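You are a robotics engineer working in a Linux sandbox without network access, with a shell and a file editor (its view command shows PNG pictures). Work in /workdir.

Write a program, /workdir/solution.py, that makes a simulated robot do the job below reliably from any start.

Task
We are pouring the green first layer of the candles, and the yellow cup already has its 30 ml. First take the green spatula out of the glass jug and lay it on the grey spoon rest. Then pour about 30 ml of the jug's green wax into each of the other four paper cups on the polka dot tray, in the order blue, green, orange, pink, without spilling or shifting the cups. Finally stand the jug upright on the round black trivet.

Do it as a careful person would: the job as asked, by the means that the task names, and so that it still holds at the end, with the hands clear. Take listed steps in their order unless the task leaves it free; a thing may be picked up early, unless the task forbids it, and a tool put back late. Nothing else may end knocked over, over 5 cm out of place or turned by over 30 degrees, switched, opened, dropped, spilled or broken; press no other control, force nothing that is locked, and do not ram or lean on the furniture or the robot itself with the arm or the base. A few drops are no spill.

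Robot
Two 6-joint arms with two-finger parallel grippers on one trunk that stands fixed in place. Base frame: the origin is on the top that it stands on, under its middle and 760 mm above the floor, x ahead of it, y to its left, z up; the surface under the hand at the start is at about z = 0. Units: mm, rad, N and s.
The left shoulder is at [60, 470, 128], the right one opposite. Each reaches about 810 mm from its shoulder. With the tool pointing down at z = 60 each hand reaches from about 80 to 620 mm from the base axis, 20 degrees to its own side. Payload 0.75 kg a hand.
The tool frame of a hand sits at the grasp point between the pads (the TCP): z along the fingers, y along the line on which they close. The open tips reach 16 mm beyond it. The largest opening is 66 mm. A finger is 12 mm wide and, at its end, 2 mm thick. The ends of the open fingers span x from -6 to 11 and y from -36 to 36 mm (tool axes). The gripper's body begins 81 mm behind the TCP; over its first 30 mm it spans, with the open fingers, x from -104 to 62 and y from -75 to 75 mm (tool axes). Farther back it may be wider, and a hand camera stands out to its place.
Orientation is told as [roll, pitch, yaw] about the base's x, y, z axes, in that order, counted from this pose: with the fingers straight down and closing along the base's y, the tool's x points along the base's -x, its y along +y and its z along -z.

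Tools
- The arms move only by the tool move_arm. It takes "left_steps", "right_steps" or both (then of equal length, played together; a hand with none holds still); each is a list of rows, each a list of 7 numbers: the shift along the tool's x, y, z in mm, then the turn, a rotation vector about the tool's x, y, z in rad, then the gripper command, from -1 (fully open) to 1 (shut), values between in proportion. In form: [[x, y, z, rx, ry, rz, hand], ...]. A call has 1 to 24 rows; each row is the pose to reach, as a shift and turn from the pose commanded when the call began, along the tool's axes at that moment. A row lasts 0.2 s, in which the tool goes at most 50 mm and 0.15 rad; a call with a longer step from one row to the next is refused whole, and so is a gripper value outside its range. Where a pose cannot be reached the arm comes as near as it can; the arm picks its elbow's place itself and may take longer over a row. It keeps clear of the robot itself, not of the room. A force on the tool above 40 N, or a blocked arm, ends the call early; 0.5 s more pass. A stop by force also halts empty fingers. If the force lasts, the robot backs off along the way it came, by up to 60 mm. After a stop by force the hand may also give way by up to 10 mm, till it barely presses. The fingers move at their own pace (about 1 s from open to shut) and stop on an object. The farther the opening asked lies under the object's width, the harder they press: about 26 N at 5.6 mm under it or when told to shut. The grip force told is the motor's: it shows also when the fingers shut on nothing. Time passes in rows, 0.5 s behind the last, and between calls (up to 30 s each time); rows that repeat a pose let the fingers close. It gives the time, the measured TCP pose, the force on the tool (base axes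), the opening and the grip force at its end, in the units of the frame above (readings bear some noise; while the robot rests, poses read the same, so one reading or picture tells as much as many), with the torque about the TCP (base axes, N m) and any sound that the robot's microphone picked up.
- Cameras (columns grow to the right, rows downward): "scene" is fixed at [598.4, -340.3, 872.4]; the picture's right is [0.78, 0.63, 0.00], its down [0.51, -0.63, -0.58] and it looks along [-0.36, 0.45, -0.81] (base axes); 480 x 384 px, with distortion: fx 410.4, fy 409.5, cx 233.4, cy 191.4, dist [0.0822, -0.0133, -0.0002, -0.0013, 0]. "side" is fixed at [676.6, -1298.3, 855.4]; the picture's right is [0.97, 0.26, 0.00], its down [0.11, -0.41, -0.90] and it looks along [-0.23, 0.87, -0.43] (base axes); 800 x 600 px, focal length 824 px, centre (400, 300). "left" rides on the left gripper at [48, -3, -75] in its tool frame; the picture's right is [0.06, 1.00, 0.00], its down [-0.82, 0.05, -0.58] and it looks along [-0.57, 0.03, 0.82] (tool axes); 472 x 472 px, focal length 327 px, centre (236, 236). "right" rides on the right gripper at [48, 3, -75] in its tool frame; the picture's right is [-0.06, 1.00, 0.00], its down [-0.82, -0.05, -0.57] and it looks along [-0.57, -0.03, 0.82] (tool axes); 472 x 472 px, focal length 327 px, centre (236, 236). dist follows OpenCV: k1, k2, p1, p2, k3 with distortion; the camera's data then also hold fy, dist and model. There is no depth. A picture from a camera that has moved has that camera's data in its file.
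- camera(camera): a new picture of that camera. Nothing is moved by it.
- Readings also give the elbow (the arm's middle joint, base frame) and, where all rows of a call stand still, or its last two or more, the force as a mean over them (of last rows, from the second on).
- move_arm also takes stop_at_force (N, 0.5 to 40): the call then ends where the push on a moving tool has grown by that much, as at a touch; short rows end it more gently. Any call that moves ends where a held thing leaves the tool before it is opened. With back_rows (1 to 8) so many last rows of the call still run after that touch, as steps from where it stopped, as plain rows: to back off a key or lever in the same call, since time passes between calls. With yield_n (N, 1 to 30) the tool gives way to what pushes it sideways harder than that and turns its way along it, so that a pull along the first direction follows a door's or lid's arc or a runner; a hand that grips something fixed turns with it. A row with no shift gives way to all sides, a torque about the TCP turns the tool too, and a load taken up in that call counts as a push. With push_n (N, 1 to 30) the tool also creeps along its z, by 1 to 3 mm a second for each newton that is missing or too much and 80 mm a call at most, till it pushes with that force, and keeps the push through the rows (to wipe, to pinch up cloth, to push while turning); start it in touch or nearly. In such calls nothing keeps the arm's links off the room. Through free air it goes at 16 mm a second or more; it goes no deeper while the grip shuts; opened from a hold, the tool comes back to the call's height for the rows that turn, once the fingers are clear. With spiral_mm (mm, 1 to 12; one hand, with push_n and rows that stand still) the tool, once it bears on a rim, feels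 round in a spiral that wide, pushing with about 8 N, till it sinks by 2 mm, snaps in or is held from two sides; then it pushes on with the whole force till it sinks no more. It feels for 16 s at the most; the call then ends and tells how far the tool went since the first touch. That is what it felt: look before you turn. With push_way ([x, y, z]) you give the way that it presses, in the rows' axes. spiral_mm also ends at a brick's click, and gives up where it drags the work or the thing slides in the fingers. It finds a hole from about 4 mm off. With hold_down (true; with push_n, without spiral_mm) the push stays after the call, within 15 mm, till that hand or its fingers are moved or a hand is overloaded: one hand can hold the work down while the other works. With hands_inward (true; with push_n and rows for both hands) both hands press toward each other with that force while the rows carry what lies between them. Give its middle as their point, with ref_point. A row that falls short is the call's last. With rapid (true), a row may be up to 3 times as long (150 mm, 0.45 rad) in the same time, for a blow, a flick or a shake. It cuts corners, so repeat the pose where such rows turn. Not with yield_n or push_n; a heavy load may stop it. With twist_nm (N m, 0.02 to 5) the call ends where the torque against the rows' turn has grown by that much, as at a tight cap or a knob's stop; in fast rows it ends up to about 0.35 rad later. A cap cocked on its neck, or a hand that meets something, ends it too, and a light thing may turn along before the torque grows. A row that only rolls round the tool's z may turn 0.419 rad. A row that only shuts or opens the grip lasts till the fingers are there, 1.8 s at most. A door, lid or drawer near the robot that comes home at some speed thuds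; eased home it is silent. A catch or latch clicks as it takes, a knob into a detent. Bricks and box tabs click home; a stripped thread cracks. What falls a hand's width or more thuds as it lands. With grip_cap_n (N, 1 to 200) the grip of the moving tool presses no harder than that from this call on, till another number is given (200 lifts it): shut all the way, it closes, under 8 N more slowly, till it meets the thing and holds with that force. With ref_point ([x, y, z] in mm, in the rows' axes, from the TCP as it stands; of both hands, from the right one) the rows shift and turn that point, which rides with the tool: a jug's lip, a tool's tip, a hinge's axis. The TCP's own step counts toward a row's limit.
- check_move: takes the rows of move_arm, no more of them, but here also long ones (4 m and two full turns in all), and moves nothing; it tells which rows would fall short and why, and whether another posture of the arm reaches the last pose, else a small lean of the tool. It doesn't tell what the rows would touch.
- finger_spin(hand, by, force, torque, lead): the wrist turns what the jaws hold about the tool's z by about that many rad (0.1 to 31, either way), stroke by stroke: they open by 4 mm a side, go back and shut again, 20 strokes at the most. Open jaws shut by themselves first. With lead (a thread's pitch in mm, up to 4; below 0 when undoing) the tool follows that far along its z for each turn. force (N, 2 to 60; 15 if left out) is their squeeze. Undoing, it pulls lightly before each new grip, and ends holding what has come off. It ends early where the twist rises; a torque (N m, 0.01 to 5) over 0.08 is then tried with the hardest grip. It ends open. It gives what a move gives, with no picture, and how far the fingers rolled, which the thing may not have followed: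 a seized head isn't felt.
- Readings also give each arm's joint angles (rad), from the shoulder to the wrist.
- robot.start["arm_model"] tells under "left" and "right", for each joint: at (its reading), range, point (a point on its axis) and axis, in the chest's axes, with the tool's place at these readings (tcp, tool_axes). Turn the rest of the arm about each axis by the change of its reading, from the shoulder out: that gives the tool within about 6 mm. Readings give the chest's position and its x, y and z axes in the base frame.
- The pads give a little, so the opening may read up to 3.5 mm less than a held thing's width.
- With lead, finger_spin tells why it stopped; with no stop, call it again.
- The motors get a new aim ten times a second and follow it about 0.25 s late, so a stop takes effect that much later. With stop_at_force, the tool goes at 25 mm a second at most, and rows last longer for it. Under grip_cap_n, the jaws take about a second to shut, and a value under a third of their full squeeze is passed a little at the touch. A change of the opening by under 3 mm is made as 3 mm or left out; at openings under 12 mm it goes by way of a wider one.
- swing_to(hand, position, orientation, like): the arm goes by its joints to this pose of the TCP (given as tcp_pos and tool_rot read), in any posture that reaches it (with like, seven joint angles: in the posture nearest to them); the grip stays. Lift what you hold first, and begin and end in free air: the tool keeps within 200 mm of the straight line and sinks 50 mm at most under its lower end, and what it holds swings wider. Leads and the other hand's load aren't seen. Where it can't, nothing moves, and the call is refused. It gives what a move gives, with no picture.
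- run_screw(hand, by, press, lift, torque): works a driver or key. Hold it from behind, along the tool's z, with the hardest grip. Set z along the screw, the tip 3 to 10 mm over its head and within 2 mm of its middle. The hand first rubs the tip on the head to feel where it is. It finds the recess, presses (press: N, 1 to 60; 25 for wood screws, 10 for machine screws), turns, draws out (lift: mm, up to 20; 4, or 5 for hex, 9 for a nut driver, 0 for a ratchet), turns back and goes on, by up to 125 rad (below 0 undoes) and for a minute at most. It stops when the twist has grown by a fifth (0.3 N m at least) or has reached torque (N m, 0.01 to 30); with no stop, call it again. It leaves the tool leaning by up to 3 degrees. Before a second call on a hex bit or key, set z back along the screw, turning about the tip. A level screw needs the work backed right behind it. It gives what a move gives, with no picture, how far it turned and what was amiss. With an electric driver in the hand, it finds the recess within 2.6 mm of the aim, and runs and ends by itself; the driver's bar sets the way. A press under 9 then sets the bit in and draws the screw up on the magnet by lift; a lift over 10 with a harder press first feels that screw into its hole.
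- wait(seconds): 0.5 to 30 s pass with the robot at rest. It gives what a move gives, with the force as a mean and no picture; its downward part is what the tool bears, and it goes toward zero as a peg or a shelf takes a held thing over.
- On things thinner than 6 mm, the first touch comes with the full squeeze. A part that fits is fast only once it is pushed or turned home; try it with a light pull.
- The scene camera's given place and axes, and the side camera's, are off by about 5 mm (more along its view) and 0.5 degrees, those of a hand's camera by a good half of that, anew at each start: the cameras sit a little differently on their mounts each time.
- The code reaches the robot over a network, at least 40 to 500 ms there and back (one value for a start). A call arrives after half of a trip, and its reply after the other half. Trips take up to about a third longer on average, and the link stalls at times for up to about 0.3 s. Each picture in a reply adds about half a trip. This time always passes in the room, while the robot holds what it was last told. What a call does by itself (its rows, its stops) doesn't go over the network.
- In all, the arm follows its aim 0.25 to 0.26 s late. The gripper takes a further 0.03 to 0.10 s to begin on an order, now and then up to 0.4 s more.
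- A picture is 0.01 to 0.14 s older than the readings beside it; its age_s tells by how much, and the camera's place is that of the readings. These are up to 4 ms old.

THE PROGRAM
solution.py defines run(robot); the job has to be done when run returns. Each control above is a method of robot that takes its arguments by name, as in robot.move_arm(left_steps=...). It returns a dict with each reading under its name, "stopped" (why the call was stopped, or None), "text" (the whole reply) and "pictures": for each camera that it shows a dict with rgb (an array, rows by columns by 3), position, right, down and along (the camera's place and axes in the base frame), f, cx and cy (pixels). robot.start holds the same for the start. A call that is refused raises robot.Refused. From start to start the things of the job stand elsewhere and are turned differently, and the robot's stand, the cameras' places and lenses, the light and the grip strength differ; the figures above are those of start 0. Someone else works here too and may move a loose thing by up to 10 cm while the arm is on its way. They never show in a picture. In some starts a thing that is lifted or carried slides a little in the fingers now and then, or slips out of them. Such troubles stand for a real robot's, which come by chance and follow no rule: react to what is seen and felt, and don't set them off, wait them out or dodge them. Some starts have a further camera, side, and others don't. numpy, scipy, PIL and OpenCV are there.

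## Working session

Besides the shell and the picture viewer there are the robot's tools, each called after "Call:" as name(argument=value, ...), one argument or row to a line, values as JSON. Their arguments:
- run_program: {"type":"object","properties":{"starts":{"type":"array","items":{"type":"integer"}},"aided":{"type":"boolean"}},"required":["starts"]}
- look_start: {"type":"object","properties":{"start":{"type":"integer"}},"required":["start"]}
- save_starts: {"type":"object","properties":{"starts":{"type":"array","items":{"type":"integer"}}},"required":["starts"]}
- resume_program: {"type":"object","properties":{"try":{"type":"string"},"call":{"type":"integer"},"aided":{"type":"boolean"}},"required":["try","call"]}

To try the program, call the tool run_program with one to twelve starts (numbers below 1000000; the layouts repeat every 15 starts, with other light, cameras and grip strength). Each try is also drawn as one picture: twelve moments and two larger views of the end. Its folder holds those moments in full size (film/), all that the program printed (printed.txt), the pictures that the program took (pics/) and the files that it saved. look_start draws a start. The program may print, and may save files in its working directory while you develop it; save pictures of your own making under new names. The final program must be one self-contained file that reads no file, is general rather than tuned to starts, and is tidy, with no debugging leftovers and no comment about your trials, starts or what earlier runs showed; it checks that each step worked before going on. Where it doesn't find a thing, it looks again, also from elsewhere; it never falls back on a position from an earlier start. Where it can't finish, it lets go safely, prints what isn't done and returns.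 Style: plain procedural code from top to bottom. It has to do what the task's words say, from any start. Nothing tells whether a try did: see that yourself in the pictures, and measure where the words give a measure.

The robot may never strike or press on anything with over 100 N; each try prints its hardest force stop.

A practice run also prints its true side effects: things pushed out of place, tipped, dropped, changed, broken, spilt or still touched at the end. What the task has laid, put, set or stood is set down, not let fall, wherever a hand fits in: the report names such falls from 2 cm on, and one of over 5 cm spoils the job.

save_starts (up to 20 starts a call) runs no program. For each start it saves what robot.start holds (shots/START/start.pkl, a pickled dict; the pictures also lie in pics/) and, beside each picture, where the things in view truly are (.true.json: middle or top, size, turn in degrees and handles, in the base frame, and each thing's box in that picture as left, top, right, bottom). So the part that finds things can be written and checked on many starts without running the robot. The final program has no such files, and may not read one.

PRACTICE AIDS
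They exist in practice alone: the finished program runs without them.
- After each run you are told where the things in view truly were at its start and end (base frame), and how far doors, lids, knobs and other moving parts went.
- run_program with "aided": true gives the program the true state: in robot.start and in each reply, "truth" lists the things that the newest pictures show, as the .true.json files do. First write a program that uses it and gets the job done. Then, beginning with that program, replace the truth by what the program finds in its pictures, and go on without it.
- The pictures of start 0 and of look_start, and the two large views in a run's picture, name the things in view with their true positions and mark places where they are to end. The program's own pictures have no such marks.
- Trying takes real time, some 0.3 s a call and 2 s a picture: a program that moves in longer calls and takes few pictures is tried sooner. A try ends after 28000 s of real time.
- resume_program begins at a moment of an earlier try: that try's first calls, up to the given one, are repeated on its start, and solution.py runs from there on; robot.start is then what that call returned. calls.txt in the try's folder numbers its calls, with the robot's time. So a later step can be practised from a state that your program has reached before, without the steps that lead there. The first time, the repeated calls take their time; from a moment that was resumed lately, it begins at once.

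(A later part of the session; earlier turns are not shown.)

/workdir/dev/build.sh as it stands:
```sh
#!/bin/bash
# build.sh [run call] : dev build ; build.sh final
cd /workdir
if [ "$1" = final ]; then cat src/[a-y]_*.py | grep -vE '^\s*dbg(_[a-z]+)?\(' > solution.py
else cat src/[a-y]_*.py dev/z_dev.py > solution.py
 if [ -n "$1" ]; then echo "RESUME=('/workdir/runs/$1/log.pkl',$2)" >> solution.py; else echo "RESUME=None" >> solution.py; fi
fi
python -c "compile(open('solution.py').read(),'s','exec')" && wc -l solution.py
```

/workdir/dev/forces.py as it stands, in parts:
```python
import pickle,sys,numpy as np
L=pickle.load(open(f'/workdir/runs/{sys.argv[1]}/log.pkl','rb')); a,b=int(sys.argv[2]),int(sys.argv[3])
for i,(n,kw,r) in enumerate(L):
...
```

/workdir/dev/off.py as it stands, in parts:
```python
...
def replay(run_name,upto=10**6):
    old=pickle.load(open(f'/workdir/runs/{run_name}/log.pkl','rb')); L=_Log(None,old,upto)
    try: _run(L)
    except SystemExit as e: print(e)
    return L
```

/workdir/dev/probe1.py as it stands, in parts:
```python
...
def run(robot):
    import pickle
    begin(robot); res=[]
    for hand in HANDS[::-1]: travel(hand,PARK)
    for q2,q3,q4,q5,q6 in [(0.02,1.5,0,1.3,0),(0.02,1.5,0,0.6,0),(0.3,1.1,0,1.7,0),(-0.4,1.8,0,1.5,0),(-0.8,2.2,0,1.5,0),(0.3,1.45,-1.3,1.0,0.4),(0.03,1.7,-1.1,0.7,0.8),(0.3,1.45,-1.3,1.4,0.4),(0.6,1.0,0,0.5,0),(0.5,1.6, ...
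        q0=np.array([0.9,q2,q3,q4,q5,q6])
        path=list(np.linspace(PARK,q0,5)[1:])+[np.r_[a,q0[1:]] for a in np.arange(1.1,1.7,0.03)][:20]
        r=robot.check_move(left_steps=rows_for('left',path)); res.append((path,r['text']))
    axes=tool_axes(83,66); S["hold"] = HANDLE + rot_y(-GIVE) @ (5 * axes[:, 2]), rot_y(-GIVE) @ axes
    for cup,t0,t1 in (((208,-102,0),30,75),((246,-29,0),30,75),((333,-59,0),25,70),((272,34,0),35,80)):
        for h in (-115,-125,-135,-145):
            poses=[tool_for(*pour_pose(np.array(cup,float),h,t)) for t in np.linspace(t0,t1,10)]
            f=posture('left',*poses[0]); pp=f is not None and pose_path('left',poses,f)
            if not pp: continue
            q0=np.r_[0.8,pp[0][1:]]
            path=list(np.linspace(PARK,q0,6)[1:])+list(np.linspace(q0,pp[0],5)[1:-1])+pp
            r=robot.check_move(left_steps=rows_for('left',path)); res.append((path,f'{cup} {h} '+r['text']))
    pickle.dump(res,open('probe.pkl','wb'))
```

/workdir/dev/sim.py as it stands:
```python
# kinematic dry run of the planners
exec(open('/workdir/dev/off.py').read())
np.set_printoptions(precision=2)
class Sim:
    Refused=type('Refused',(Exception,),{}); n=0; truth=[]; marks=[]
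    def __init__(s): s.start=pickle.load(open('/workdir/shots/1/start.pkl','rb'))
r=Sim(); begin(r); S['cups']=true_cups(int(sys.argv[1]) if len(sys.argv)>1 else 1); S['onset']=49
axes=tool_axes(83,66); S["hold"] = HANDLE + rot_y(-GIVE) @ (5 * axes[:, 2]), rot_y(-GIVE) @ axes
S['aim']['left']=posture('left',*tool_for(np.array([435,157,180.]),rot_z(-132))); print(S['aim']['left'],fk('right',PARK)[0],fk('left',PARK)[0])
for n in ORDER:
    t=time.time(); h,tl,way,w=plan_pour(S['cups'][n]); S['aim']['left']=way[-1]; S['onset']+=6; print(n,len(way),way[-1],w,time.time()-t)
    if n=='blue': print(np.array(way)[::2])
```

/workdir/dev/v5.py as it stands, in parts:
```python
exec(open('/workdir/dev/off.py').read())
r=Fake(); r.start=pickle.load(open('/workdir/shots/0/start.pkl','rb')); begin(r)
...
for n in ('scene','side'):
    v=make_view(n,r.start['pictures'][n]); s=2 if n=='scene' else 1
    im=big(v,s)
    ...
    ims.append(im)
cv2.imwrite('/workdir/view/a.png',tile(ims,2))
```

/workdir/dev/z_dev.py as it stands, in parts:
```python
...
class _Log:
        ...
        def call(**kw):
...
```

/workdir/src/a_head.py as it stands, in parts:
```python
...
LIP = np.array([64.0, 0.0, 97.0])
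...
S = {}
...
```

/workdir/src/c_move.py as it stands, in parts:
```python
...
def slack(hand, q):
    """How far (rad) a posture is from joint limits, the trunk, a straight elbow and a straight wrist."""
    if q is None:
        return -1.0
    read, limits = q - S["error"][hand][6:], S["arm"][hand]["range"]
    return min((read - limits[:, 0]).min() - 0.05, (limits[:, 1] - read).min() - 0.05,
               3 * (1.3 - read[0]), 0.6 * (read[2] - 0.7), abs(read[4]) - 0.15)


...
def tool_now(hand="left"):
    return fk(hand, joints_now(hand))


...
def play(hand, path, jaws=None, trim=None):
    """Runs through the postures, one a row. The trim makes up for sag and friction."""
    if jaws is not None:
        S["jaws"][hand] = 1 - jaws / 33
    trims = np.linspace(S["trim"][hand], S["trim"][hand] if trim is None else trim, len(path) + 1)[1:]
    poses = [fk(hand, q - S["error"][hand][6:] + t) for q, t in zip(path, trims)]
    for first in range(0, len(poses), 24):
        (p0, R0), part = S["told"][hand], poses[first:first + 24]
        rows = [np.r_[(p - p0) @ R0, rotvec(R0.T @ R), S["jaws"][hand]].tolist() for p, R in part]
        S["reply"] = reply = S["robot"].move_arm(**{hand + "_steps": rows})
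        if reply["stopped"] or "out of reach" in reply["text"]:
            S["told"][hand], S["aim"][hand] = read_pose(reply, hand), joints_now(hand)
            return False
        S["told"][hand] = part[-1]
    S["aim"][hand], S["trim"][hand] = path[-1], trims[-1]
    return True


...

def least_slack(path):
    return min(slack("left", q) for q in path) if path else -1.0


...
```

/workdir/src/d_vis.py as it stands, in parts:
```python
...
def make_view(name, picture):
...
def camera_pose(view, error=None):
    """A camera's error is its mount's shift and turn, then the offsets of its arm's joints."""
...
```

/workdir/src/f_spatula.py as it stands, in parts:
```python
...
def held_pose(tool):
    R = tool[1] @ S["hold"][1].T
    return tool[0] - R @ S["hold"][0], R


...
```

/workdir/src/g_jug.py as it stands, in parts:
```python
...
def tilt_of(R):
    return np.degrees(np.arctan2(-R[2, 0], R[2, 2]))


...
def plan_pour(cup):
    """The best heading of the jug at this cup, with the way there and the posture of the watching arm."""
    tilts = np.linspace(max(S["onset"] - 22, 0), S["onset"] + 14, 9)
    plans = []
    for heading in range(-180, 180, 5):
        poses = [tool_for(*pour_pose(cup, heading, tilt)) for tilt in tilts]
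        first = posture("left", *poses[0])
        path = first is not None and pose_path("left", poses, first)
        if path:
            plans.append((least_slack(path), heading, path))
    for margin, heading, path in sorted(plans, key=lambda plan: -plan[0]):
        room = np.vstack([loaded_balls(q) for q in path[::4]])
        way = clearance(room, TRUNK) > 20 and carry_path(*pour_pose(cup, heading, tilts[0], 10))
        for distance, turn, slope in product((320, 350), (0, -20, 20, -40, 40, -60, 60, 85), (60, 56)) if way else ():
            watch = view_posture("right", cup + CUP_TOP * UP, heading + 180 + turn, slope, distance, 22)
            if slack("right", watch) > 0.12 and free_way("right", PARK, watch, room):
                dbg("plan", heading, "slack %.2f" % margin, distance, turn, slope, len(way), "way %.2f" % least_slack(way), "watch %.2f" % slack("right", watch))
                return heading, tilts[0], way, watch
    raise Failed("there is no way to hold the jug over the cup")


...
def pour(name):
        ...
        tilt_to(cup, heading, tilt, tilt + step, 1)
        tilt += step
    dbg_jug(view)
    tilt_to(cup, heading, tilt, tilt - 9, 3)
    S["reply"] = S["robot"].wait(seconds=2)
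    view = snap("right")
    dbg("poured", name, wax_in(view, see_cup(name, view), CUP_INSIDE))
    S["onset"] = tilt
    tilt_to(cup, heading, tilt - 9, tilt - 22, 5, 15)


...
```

```bash
cd /workdir; python - <<'E'
f='src/c_move.py'; s=open(f).read()
s=s.replace('''def least_slack(path):
    return min(slack("left", q) for q in path) if path else -1.0
''','''def comfort(path):
    """The least slack on a path with the jug. Its load calls for a well bent elbow."""
    return min(min(slack("left", q), 0.5 * (q[2] - 1.0)) for q in path) if path else -1.0
''').replace("abs(read[4]) - 0.15","abs(read[4]) - 0.12")
open(f,'w').write(s)
f='src/g_jug.py'; s=open(f).read()
s=s.replace('least_slack','comfort').replace('tilts = np.linspace(max(S["onset"] - 22, 0), S["onset"] + 14, 9)','tilts = np.linspace(max(S["onset"] - 16, 0), S["onset"] + 12, 9)')
s=s.replace('for heading in range(-180, 180, 5):\n        poses','for heading in range(-180, 180, 3):\n        poses')
s=s.replace('tilt - 9, tilt - 22, 5, 15','tilt - 9, tilt - 16, 4, 10')
s=s.replace('min(comfort(path), 0.17)','min(comfort(path), 0.18)')
open(f,'w').write(s)
E
for s in 7 1; do python dev/sim.py $s | grep -E "plan|^[a-z]"; done; dev/build.sh
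```

```text
[0] plan -129 slack 0.27 320 0 60 22 way 0.22 watch 0.42
blue 22 [ 0.95  0.09  1.64 -0.87  0.43  0.46] [ 1.02 -0.04  1.4  -0.04  1.49  0.13] 0.5736684799194336
[0] plan -162 slack 0.14 320 60 60 15 way 0.20 watch 0.60
green 15 [ 1.04  0.22  1.45  0.21  0.32 -0.87] [ 1.07 -0.33  1.7   0.08  1.49 -0.28] 0.6744470596313477
[0] plan -132 slack 0.29 320 20 60 18 way 0.20 watch 0.21
orange 18 [ 0.93 -0.26  2.   -0.98  0.43  0.34] [ 1.15  0.23  1.04  0.01  1.57 -0.04] 1.0357210636138916
[0] plan -123 slack 0.34 320 0 56 7 way 0.31 watch 0.23
pink 7 [ 0.86 -0.    1.73 -1.09  0.54  0.37] [ 0.97  0.23  1.08  0.01  1.46 -0.02] 0.7058627605438232
[0] plan -129 slack 0.27 320 0 60 22 way 0.22 watch 0.42
blue 22 [ 0.95  0.09  1.64 -0.87  0.43  0.46] [ 1.02 -0.04  1.4  -0.04  1.49  0.13] 0.584618091583252
[0] plan -147 slack 0.15 320 20 60 11 way 0.18 watch 0.16
green 11 [ 1.02  0.04  1.69 -0.52  0.3  -0.06] [ 1.25 -0.16  1.53 -0.09  1.49  0.32] 0.6940503120422363
[0] plan -132 slack 0.27 320 20 60 11 way 0.18 watch 0.17
orange 11 [ 0.9  -0.28  2.03 -0.94  0.41  0.3 ] [ 1.16  0.27  0.98  0.01  1.59 -0.03] 0.8229823112487793
[0] plan -123 slack 0.34 320 0 56 7 way 0.29 watch 0.23
pink 7 [ 0.86 -0.    1.73 -1.09  0.54  0.37] [ 0.97  0.23  1.08  0.01  1.46 -0.02] 0.7149174213409424
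1125 solution.py
```

Call:
run_program(
  starts=[7],
  aided=true,
)

```text
start 7: the program ran to its end; ended at 481 s after 387 calls; force stops 0; side effects: none; picture: runs/012_start7/film.png
truly, at the start (base frame, mm): silicone spatula middle [447.0, 195.0, 94.0], turned 73.0 degrees; spoon rest middle [260.0, 270.0, 15.0], turned -90.0 degrees; glass measuring jug middle [448.0, 171.0, 49.0], turned -132.0 degrees; wicked paper cup middle [333.0, -59.0, 44.0], turned 35.0 degrees; wicked paper cup middle [209.0, -100.0, 44.0], turned -94.0 degrees; wicked paper cup middle [284.0, 50.0, 44.0], turned 82.0 degrees; wicked paper cup middle [391.0, 28.0, 44.0], turned 20.0 degrees; trivet top [580.0, 40.0, 18.0], turned -90.0 degrees; candle wick middle [348.0, -32.0, 80.0]; candle wick middle [385.0, -8.0, 77.0]; candle wick middle [311.0, 62.0, 76.0]; candle wick middle [347.0, -146.0, 82.0]; candle wick middle [183.0, -85.0, 68.0]; wicked paper cup middle [317.0, -149.0, 44.0], turned -65.0 degrees; polka dot tray middle [303.0, -29.0, 20.0], turned -112.0 degrees; craft stick middle [262.0, 419.0, 1.0], turned -88.0 degrees
truly, at the end (base frame, mm): silicone spatula middle [262.0, 274.0, 18.0], turned 90.0 degrees; spoon rest middle [264.0, 270.0, 15.0], turned -90.0 degrees; glass measuring jug middle [578.0, 66.0, 67.0], turned -77.0 degrees; wicked paper cup middle [333.0, -59.0, 44.0], turned 35.0 degrees; wicked paper cup middle [209.0, -100.0, 44.0], turned -94.0 degrees; wicked paper cup middle [284.0, 50.0, 44.0], turned 82.0 degrees; wicked paper cup middle [391.0, 28.0, 44.0], turned 20.0 degrees; trivet top [580.0, 40.0, 18.0], turned -90.0 degrees; candle wick middle [385.0, -8.0, 77.0]; candle wick middle [311.0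, 62.0, 76.0]; trivet middle [580.0, 40.0, 9.0], turned -90.0 degrees; candle wick middle [348.0, -32.0, 80.0]; steel wax pitcher middle [363.0, -576.0, 48.0], turned 60.0 degrees; wax cube middle [702.0, 183.0, 17.0], turned -82.0 degrees; dye block middle [719.0, 94.0, 11.0], turned -80.0 degrees; polka dot tray middle [303.0, -29.0, 20.0], turned -112.0 degrees
truly, parts that move: left hot plate heat dial turns from 210 (shut) to 0 (open) degrees: 210 at the start, 210 to 210 on the way, 210 at the end
```

```bash
cd /workdir; cut -c1-330 runs/012_start7/dbg.txt
```

```text
[25] cups blue:[331.6 -59.1   0. ] green:[ 207.7 -100.6    0. ] orange:[282.3  48.9   0. ] pink:[389.2  26.8   0. ] yellow:[ 315.7 -149.4    0. ] (right [-1.9  0.4 -0.6] [ 1.6  0.4 -0.2 -3.4 -0.1 -1.4]) (left [-0.4 -2.1  1.9] [ 0.6  0.3 -0.4 -1.3  0.4  0.4])
[30] find spoon rest [263. 264.   0.] [261. 270.   0.] 92.0 score 0.80
[30]   found [260.4 272.    0. ] 90.1
[38] find jug [434. 156.   0.] [434. 156.   0.] -128.0 score 0.42
[38]   found [434.3 156.1   0. ] -131.2
[40] spatula in jug [446.4 195.4  95. ] [15.4 51.8 84.2] share 0.84
[44] at spatula 37 0 [0.5 0.6 2.3] share 0.96
[49] gripped 17.7 [-0.2  0.9  0.4]
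[58] still there spoon rest [-5.2 -8.7  0. ] moved 10.4 share 0.68
[59] spatula in hand [-4.6 -0.1 -6.2] [ 6.8 -0.8  0.4] share 0.97
[65] down [0.3 0.2 0.3]
[73] on rest [-67.4   3.   19.4] [82.6  4.1 17.4] score 0.75 share 1.00
[81] find jug [434.3 156.1   0. ] [434.3 156.1   0. ] -128.0 score 0.45
[81]   found [434.4 156.    0. ] -131.1
[81] fill (155.0 150.0 149.1) 48.2
[88] still there jug [-3.8 -0.9 -0. ] moved 6.1 share 0.53
[96] gripped 83 66 9.9 [ 0.4 -2.2 -0.5]
[103]     jug model [448.5 170.4  76. ] -130.8 -0.0 0.1 w 9.1 truth (((450.0 172.0 77.0) -131.0 3))
[105] plan -129 slack 0.27 320 0 60 22 way 0.21 watch 0.42
[111]     jug model [397.9  21.4 247.7] -129.2 32.2 0.4 w 9.1 truth (((400.0 23.0 249.0) -130.0 33))
[111] cup blue [-0.1  0.5 -0.1]
[116]     jug model [397.5  21.9 240.8] -128.8 42.3 -0.0 w 9.1 truth (((399.0 23.0 242.0) -130.0 43))
[117]   t 225.2 tilt 42.2 42.3 ml 0.0 False [-10.7   0.6 220.5]
[119]   t 226.6 tilt 43.0 42.6 ml 0.0 False [-11.6   1.1 219.9]
[121]   t 227.7 tilt 43.8 43.5 ml 0.0 False [-11.4   1.1 219. ]
[123]   t 228.8 tilt 44.6 44.2 ml 0.0 False [-11.1   0.8 217.5]
[125]   t 230.0 tilt 45.4 44.9 ml 0.0 False [-11.8   0.6 216.9]
[127]   t 231.1 tilt 46.2 46.1 ml 0.0 False [-12.1   1.1 214.6]
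[129]   t 232.2 tilt 47.0 46.8 ml 0.0 False [-11.8   1.  213.5]
[131]   t 233.3 tilt 47.8 47.5 ml 0.0 False [-11.5   1.6 213.7]
[133]   t 234.4 tilt 48.6 48.4 ml 0.0 True [-11.2   1.  210.9]
[135]   t 235.6 tilt 49.0 48.4 ml 0.0 True [-11.1   1.5 211.2]
[137]   t 236.7 tilt 49.4 48.9 ml 5.9 True [-11.3   0.7 210.5]
[139]   t 237.8 tilt 49.8 49.4 ml 10.7 True [-11.6   1.  209. ]
[141]   t 239.0 tilt 50.2 49.5 ml 15.4 True [-10.6   0.8 209.6]
[143]   t 240.1 tilt 50.6 49.9 ml 18.0 True [-10.5   1.1 209.6]
[145]   t 241.2 tilt 51.0 50.4 ml 20.2 True [-11.1   1.2 208.3]
[147]   t 242.4 tilt 51.2 50.5 ml 24.7 True [-11.6   1.8 208.6]
[149]   t 243.5 tilt 51.4 50.9 ml 28.4 True [-11.6   1.3 208.4]
[149]     jug model [395.9  19.2 242.5] -128.6 50.9 0.0 w 9.1 truth (((397.0 20.0 244.0) -130.0 52))
[152] poured blue 35.9
[154] plan -159 slack 0.14 320 40 60 14 way 0.18 watch 0.22
[160]     jug model [306.1 -63.5 245.5] -159.0 35.2 -0.2 w 9.1 truth (((309.0 -62.0 247.0) -161.0 36))
[160] cup green [ 0.2 -0.5 -0.2]
[165]     jug model [302.9 -65.1 233.8] -159.0 45.0 -0.8 w 9.1 truth (((305.0 -64.0 236.0) -162.0 46))
[166]   t 269.4 tilt 45.4 45.0 ml 0.0 False [ -8.9   0.6 209.1]
[168]   t 270.8 tilt 46.2 46.1 ml 0.0 False [-10.9   0.7 207.9]
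[170]   t 271.9 tilt 47.0 46.8 ml 0.0 False [-10.7   0.9 207.7]
[172]   t 273.0 tilt 47.8 47.4 ml 0.0 False [-10.5   1.2 207.2]
[174]   t 274.2 tilt 48.6 48.2 ml 0.0 False [-10.8   1.4 206.6]
[176]   t 275.3 tilt 49.4 48.9 ml 0.0 False [-10.7   1.3 206. ]
[178]   t 276.4 tilt 50.2 50.1 ml 0.0 False [-10.    2.4 204.9]
[180]   t 277.6 tilt 51.0 50.7 ml 0.0 False [ -9.4   2.8 205. ]
[182]   t 278.7 tilt 51.8 51.6 ml 0.0 False [ -9.3   2.5 203.6]
[184]   t 279.8 tilt 52.6 52.1 ml 0.0 True [ -9.9   3.2 203.7]
[186]   t 281.0 tilt 53.0 52.5 ml 0.8 True [ -9.4   1.6 202.1]
[188]   t 282.1 tilt 53.4 53.0 ml 5.7 True [ -8.9   2.3 202.2]
[190]   t 283.3 tilt 53.8 53.5 ml 6.2 True [ -9.8   3.1 202.5]
[192]   t 284.4 tilt 54.2 53.8 ml 9.3 True [ -9.5   1.5 201.7]
[194]   t 285.5 tilt 54.6 54.1 ml 13.0 True [ -9.1   3.2 202.8]
[196]   t 286.7 tilt 55.0 54.6 ml 16.7 True [ -9.    2.5 201.9]
[198]   t 287.8 tilt 55.4 55.0 ml 19.5 True [ -9.    2.5 201.5]
[200]   t 288.9 tilt 55.6 55.3 ml 20.8 True [ -8.5   3.  201.6]
[202]   t 290.1 tilt 55.8 55.3 ml 25.2 True [ -8.3   2.5 201.6]
[204]   t 291.2 tilt 56.0 55.2 ml 25.4 True [ -7.6   2.  201.5]
[206]   t 292.3 tilt 56.2 55.6 ml 29.2 True [ -8.8   2.4 201.3]
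[206]     jug model [297.4 -68.2 242.6] -158.9 55.6 0.6 w 9.1 truth (((299.0 -67.0 245.0) -161.0 56))
[209] poured green 37.0
[211] plan -129 slack 0.30 320 0 56 22 way 0.18 watch 0.13
[217]     jug model [346.7 132.1 252.8] -128.8 40.0 0.3 w 9.1 truth (((348.0 134.0 254.0) -130.0 41))
[217] cup orange [-1.   0.2  0. ]
[222]     jug model [345.6 125.3 243.7] -129.2 50.0 0.2 w 9.1 truth (((347.0 127.0 245.0) -131.0 51))
[223]   t 321.4 tilt 50.2 50.0 ml 0.0 False [ -9.1   1.  210.9]
[225]   t 322.8 tilt 51.0 50.7 ml 0.0 False [ -9.6   1.9 211. ]
[227]   t 323.9 tilt 51.8 51.4 ml 0.0 False [-10.    1.6 210.7]
[229]   t 325.1 tilt 52.6 52.0 ml 0.0 False [ -8.9   0.7 206.9]
[231]   t 326.2 tilt 53.4 52.9 ml 0.0 False [ -9.2   1.4 206. ]
[233]   t 327.3 tilt 54.2 53.4 ml 0.0 False [ -9.2   1.2 205. ]
[235]   t 328.5 tilt 55.0 54.4 ml 0.0 False [ -9.3   1.  202.8]
[237]   t 329.6 tilt 55.8 54.9 ml 0.0 False [ -8.9   0.6 201.4]
[239]   t 330.7 tilt 56.6 56.1 ml 0.0 False [ -9.4   0.2 199.7]
[241]   t 331.9 tilt 57.4 56.8 ml 0.0 False [ -8.8   0.3 198.7]
[243]   t 333.0 tilt 58.2 57.6 ml 0.0 True [ -9.3   0.5 197. ]
[245]   t 334.1 tilt 58.6 57.7 ml 0.0 True [ -9.    0.9 197.4]
[247]   t 335.2 tilt 59.0 58.2 ml 4.3 True [ -8.7   0.1 195.9]
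[249]   t 336.4 tilt 59.4 58.7 ml 5.2 True [ -8.8   0.9 196.3]
[251]   t 337.5 tilt 59.8 58.9 ml 11.7 True [ -8.8   0.8 196.2]
[253]   t 338.6 tilt 60.2 59.2 ml 12.2 True [ -7.6   0.1 194.8]
[255]   t 339.7 tilt 60.6 60.0 ml 16.7 True [ -8.4   0.1 193.3]
[257]   t 340.9 tilt 61.0 60.0 ml 19.3 True [ -8.3   0.5 193.7]
[259]   t 342.0 tilt 61.2 60.4 ml 18.2 True [ -8.6   0.2 192.3]
[261]   t 343.1 tilt 61.4 60.3 ml 19.2 True [ -8.4   0.8 192.8]
[263]   t 344.3 tilt 61.6 60.9 ml 22.2 True [ -9.    1.2 192.1]
[265]   t 345.4 tilt 61.8 61.0 ml 22.9 True [ -8.9   1.7 192.7]
[267]   t 346.5 tilt 62.0 61.1 ml 23.1 True [ -8.5   1.7 193. ]
[269]   t 347.7 tilt 62.2 61.4 ml 26.5 True [ -8.2   1.9 193.3]
[271]   t 348.8 tilt 62.4 61.6 ml 27.6 True [ -7.7   1.7 193.4]
[271]     jug model [339.9 117.2 243.6] -129.5 61.6 0.7 w 8.9 truth (((341.0 119.0 245.0) -132.0 62))
[274] poured orange 34.1
[276] plan -123 slack 0.34 320 0 56 8 way 0.36 watch 0.24
[282]     jug model [444.9 110.9 251.4] -123.2 46.2 -0.0 w 8.9 truth (((445.0 113.0 253.0) -126.0 47))
[282] cup pink [-0.5  1.3 -0.3]
[287]     jug model [441.8 106.6 242. ] -122.8 56.3 0.1 w 8.9 truth (((442.0 108.0 244.0) -126.0 57))
[288]   t 374.9 tilt 56.4 56.3 ml 0.0 False [ -9.6   1.1 199.6]
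[290]   t 376.2 tilt 57.2 56.9 ml 0.0 False [-10.    1.9 199.4]
[292]   t 377.3 tilt 58.0 57.6 ml 0.0 False [-10.2   1.7 197.7]
[294]   t 378.4 tilt 58.8 58.3 ml 0.0 False [ -9.1   1.4 195.5]
[296]   t 379.6 tilt 59.6 59.3 ml 0.0 False [ -9.2   1.7 194.6]
[298]   t 380.7 tilt 60.4 59.8 ml 0.0 False [ -9.8   1.7 193.5]
[300]   t 381.8 tilt 61.2 61.1 ml 0.0 False [ -9.9   2.1 190.8]
[302]   t 383.0 tilt 62.0 61.7 ml 0.0 False [ -9.2   1.  190. ]
[304]   t 384.1 tilt 62.8 62.7 ml 0.0 False [-10.1   1.6 189.4]
[306]   t 385.3 tilt 63.6 63.2 ml 0.0 True [ -9.2   1.  188.3]
[308]   t 386.4 tilt 64.0 63.3 ml 0.0 True [ -9.1   1.5 187.3]
[310]   t 387.5 tilt 64.4 64.3 ml 1.4 True [-10.2   1.4 186.3]
[312]   t 388.9 tilt 64.8 64.4 ml 1.7 True [ -9.5   2.  187. ]
[314]   t 390.0 tilt 65.2 64.8 ml 7.3 True [ -9.7   1.5 185.6]
[316]   t 391.2 tilt 65.6 65.3 ml 6.2 True [ -9.4   2.4 185.2]
[318]   t 392.4 tilt 66.0 65.7 ml 10.5 True [ -9.2   1.5 184.9]
[320]   t 393.5 tilt 66.4 65.8 ml 10.2 True [ -8.6   1.9 183.7]
[322]   t 394.6 tilt 66.8 66.2 ml 11.0 True [ -8.8   1.5 182.7]
[324]   t 395.8 tilt 67.2 66.8 ml 12.3 True [ -9.    2.8 183.3]
[326]   t 397.0 tilt 67.6 67.3 ml 15.5 True [ -9.1   1.8 181.9]
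[328]   t 398.3 tilt 68.0 67.3 ml 18.5 True [ -8.2   2.4 182.6]
[330]   t 399.4 tilt 68.2 67.8 ml 16.3 True [ -9.    2.9 182.7]
[332]   t 400.6 tilt 68.6 67.9 ml 16.8 True [ -8.9   2.8 182.7]
[334]   t 401.7 tilt 69.0 68.5 ml 17.6 True [ -9.2   3.4 181.5]
[336]   t 402.8 tilt 69.4 68.9 ml 16.4 True [ -9.3   2.1 180. ]
[338]   t 403.9 tilt 69.8 69.3 ml 19.5 True [ -8.6   1.7 178.5]
[340]   t 405.1 tilt 70.0 69.2 ml 21.1 True [ -7.9   2.6 179.5]
[342]   t 406.2 tilt 70.2 69.8 ml 20.8 True [ -8.3   2.7 180.1]
[344]   t 407.3 tilt 70.4 69.8 ml 29.1 True [ -8.2   2.8 180.1]
[344]     jug model [435.6  94.4 241.4] -123.2 69.8 0.9 w 8.9 truth (((436.0 96.0 243.0) -126.0 70))
[347] poured pink 29.4
[352] find trivet [578.  45.   0.] [574.  39.   0.] 0.0 score 0.68
[352]   found [574.7  39.7  -0. ] 6.4
[352] stand -95 slack 0.21 9
[361]     jug model [575.6  60.4 104.5] -94.9 0.6 -0.5 w 8.9 truth (((576.0 63.0 105.0) -96.0 1))
[366]   down 8 [-0.8 -0.7  9.9] -0.2
[367]     jug model [575.7  58.1  76.8] -95.3 -0.2 0.0 w 8.9 truth (((576.0 61.0 77.0) -97.0 1))
[368]   down 4 [-0.6 -1.4  5.9] -0.3
[369]     jug model [575.9  57.5  72.8] -95.3 -0.3 -0.0 w 8.9 truth (((576.0 61.0 73.0) -97.0 1))
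[370]   down 0 [-0.2 -1.9  2.5] -0.3
[371]     jug model [576.3  57.   69.4] -95.3 -0.3 0.0 w 8.9 truth (((576.0 60.0 70.0) -97.0 1))
[372]   down -3 [ 0.2 -2.5  0.9] -0.5
[373]     jug model [576.6  56.6  67.7] -95.3 -0.5 0.2 w 8.9 truth (((577.0 60.0 68.0) -97.0 1))
[374]   down -6 [ 0.7 -3.   1. ] -0.9
[375]     jug model [577.1  56.4  67.7] -95.2 -0.9 0.2 w 8.9 truth (((577.0 60.0 68.0) -97.0 1))
[379]     jug model [535.4  68.3 216.3] -94.9 1.1 -2.0 w 22.0 truth (((578.0 66.0 67.0) -77.0 0))
[380] end ([576.5  46.5  18.7] [[-0.1  1.   0. ] [-1.  -0.1 -0. ] [-0.  -0.   1. ]] 0.7)
[387] fill [580.6  46.2  18. ] 0.6 (3.3 5.0 6.5)
cpu 26 robot 481 calls 387
```

View /workdir/runs/012_start7/film.png

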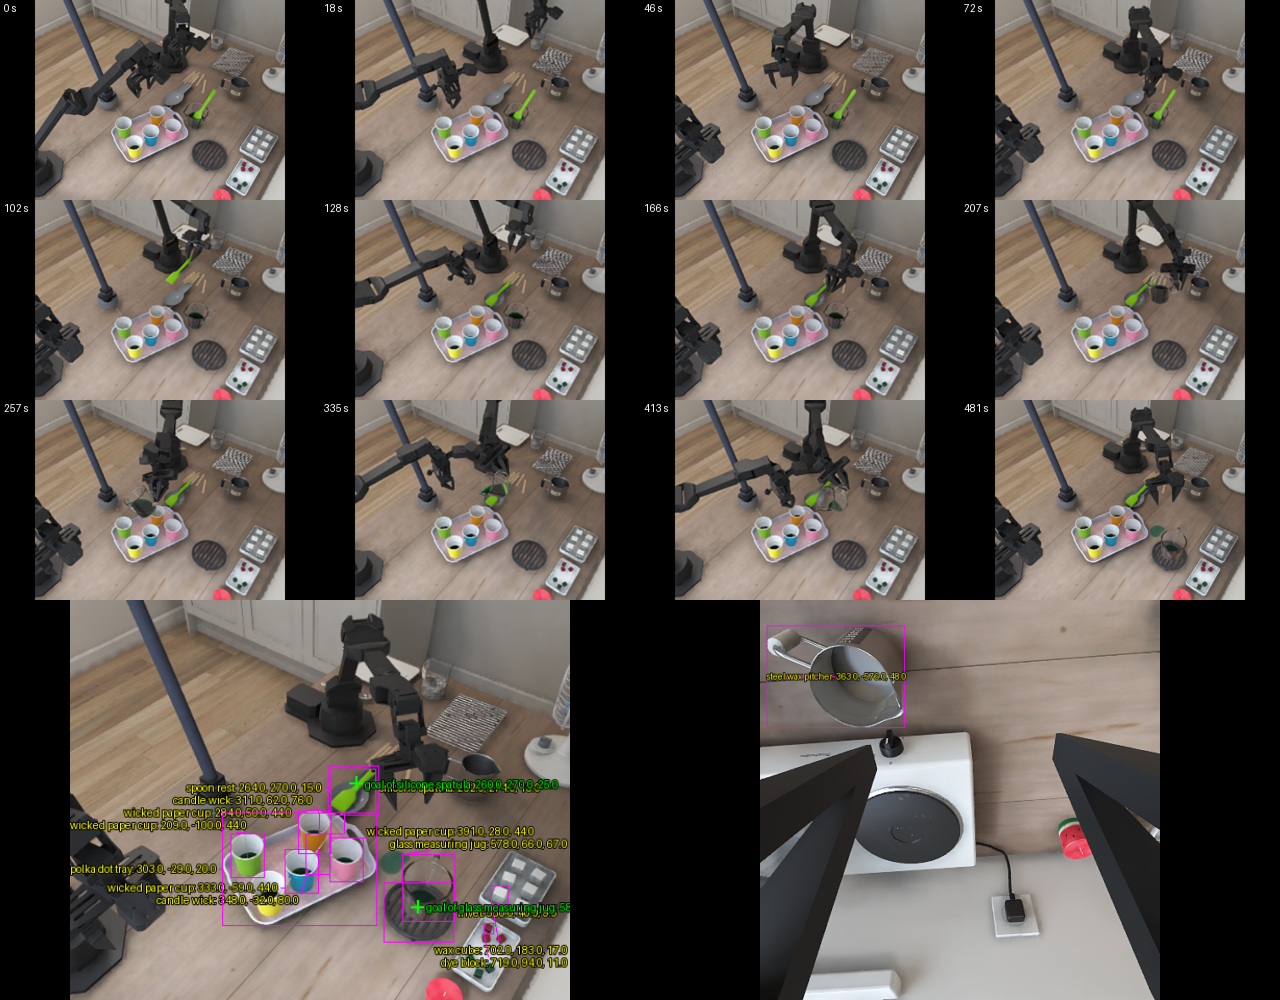

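```bash
cd /workdir; ls runs/012_start7/pics | tr '\n' ' ' | head -c 1500; cat dev/mont.py; cat runs/012_start7/printed.txt | tail
```

```text
000_left.json 000_left.png 000_right.json 000_right.png 000_scene.json 000_scene.png 000_side.json 000_side.png 004_scene.json 004_scene.png 008_right.json 008_right.png 010_right.json 010_right.png 013_right.json 013_right.png 015_right.json 015_right.png 017_right.json 017_right.png 022_left.json 022_left.png 024_left.json 024_left.png 026_left.json 026_left.png 029_left.json 029_left.png 031_left.json 031_left.png 032_scene.json 032_scene.png 034_left.json 034_left.png 037_left.json 037_left.png 038_scene.json 038_scene.png 040_left.json 040_left.png 043_left.json 043_left.png 048_left.json 048_left.png 050_left.json 050_left.png 055_left.json 055_left.png 073_right.json 073_right.png 074_scene.json 074_scene.png 089_left.json 089_left.png 091_left.json 091_left.png 095_left.json 095_left.png 097_left.json 097_left.png 101_left.json 101_left.png 110_right.json 110_right.png 120_left.json 120_left.png 121_right.json 121_right.png 127_right.json 127_right.png 137_right.json 137_right.png 142_right.json 142_right.png 143_right.json 143_right.png 145_right.json 145_right.png 147_right.json 147_right.png 149_right.json 149_right.png 152_right.json 152_right.png 154_right.json 154_right.png 156_right.json 156_right.png 158_right.json 158_right.png 160_right.json 160_right.png 162_right.json 162_right.png 164_right.json 164_right.png 166_right.json 166_right.png 168_right.json 168_right.png 170_right.json 170_right.png 172_right.json 172_right.png 175_right.json 175_right.png 177import sys, cv2, glob, numpy as np, os
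# usage: mont.py out cols scale files...
out,cols,sc=sys.argv[1],int(sys.argv[2]),float(sys.argv[3]); fs=sys.argv[4:]
ims=[]
for f in fs:
    im=cv2.imread(f); im=cv2.resize(im,None,fx=sc,fy=sc,interpolation=cv2.INTER_CUBIC if sc>1 else cv2.INTER_AREA)
    cv2.putText(im,os.path.basename(f)[:-4],(3,14),0,0.5,(0,255,255),1); ims.append(im)
H=max(i.shape[0] for i in ims); W=max(i.shape[1] for i in ims)
ims=[cv2.copyMakeBorder(i,0,H-i.shape[0],0,W-i.shape[1],0) for i in ims]
while len(ims)%cols: ims.append(np.zeros_like(ims[0]))
cv2.imwrite(out,np.vstack([np.hstack(ims[k:k+cols]) for k in range(0,len(ims),cols)]))
```

```bash
cd /workdir; cat > dev/pics.py <<'E'
# pics.py RUN cols scale call...   montage of pictures by call number of the log
import pickle,sys,cv2,numpy as np
L=pickle.load(open(f'/workdir/runs/{sys.argv[1]}/log.pkl','rb')); cols=int(sys.argv[2]); sc=float(sys.argv[3]); ims=[]
for a in sys.argv[4:]:
    i=int(a)
    while L[i][0]!='camera': i+=1
    im=list(L[i][2]['pictures'].values())[0]['rgb'][:,:,::-1].copy(); im=cv2.resize(im,None,fx=sc,fy=sc,interpolation=cv2.INTER_CUBIC if sc>1 else cv2.INTER_AREA)
    cv2.putText(im,str(i),(3,14),0,0.5,(0,255,255),1); ims.append(im)
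H=max(i.shape[0] for i in ims); W=max(i.shape[1] for i in ims)
ims=[cv2.copyMakeBorder(i,0,H-i.shape[0],0,W-i.shape[1],0) for i in ims]
while len(ims)%cols: ims.append(np.zeros_like(ims[0]))
cv2.imwrite('/workdir/view/a.png',np.vstack([np.hstack(ims[k:k+cols]) for k in range(0,len(ims),cols)]))
E
python dev/pics.py 012_start7 4 1 111 141 152 206 274 326 344 347 375 379 383 385
```

```text
(no output)
```

View /workdir/view/a.png

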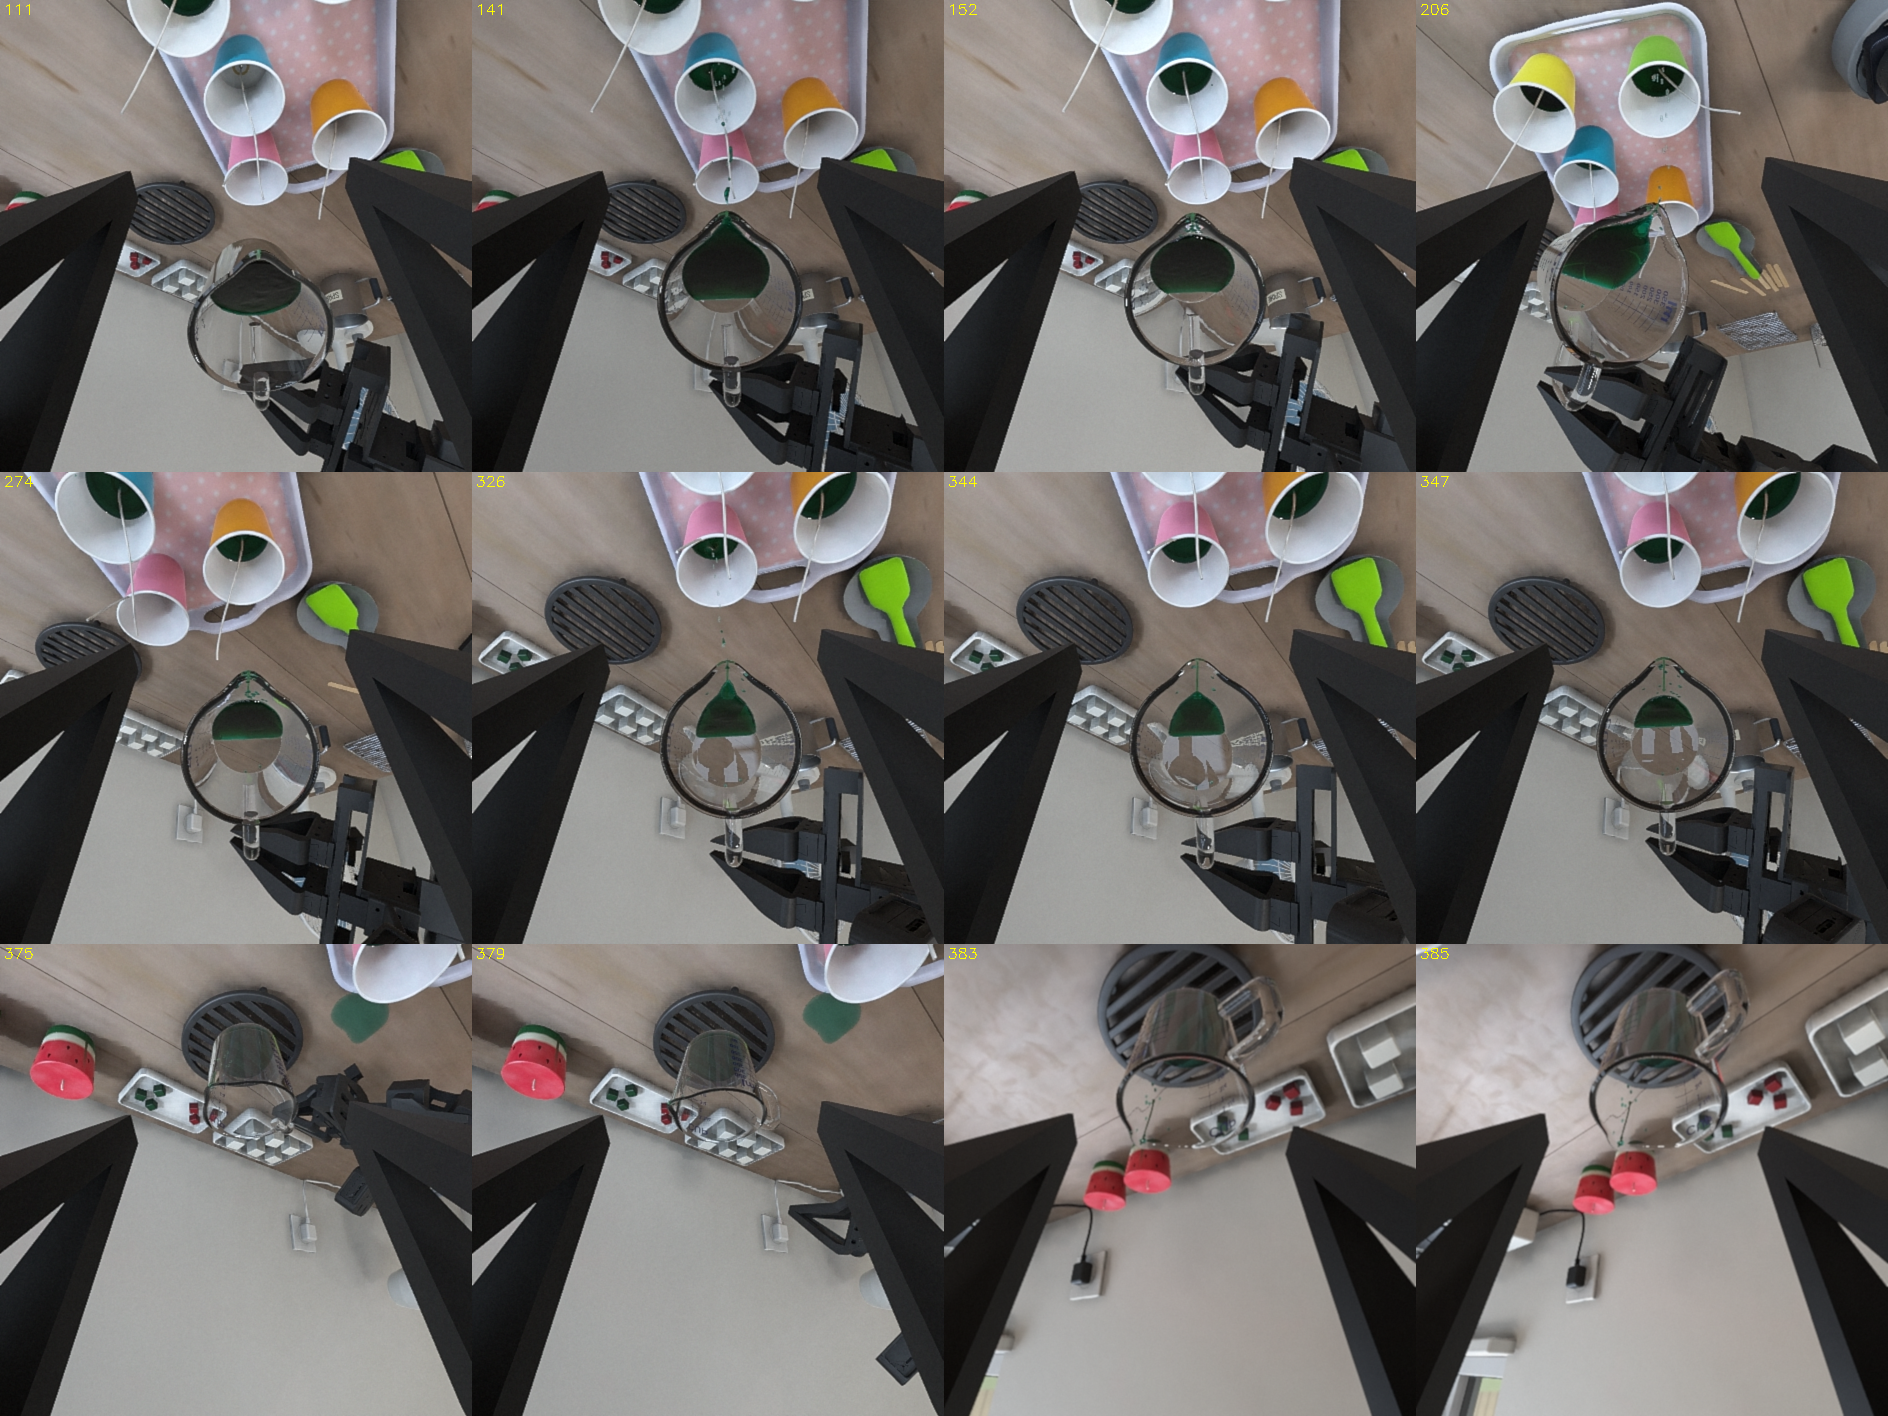

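```bash
cd /workdir; cat > dev/v6.py <<'E'
exec(open('/workdir/dev/off.py').read())
ECHO=False
L=replay('012_start7')
def V(i): 
    n=list(L.log[i][2]['pictures'])[0]; return make_view(n,L.log[i][2]['pictures'][n])
v=V(375); c,R=camera_pose(v)
for uv in ((360,72),(332,72),(388,72)):
    d=R@[(uv[0]-v['cx'])/v['f'],(uv[1]-v['cy'])/v['f'],1]; print('puddle',c-d*c[2]/d[2])
for i in range(344,366):
    n,kw,r=L.log[i]
    if n=='move_arm' and 'left_steps' in kw:
        S['reply']=r; p,R=held_pose(tool_now()); print(i,r['t'],len(kw['left_steps']),'lip',p+R@LIP,'tilt %.0f'%tilt_of(R))
    else: print(i,n,r['t'],kw.get('camera'))
# jug volume vs tilt
z=np.arange(5.25,97,.5); x=np.arange(-60,60,.5)
X,Z=np.meshgrid(x,z); r=39+9*(Z-5)/92; W=2*np.sqrt(np.maximum(r*r-X*X,0))
for t in (44,46,48,50,52,54,56,58,60,62,64,66,68,70,72,75,80):
    a=np.radians(t); h=lambda x,z:-np.sin(a)*x+np.cos(a)*z
    print(t,[round((W*(h(X,Z)<h(lx,lz))).sum()*.25/1000) for lx,lz in ((61.5,97),(48,97),(55,97))])
E
python dev/v6.py; python dev/pics.py 012_start7 3 1 349 352 361
```

```text
puddle [462.  126.4   0. ]
puddle [483.5 100.6   0. ]
puddle [440.3 152.4   0. ]Traceback (most recent call last):
  File "/workdir/dev/v6.py", line 13, in <module>
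    else: print(i,n,r['t'],kw.get('camera'))
                    ~^^^^^
KeyError: 't'
```

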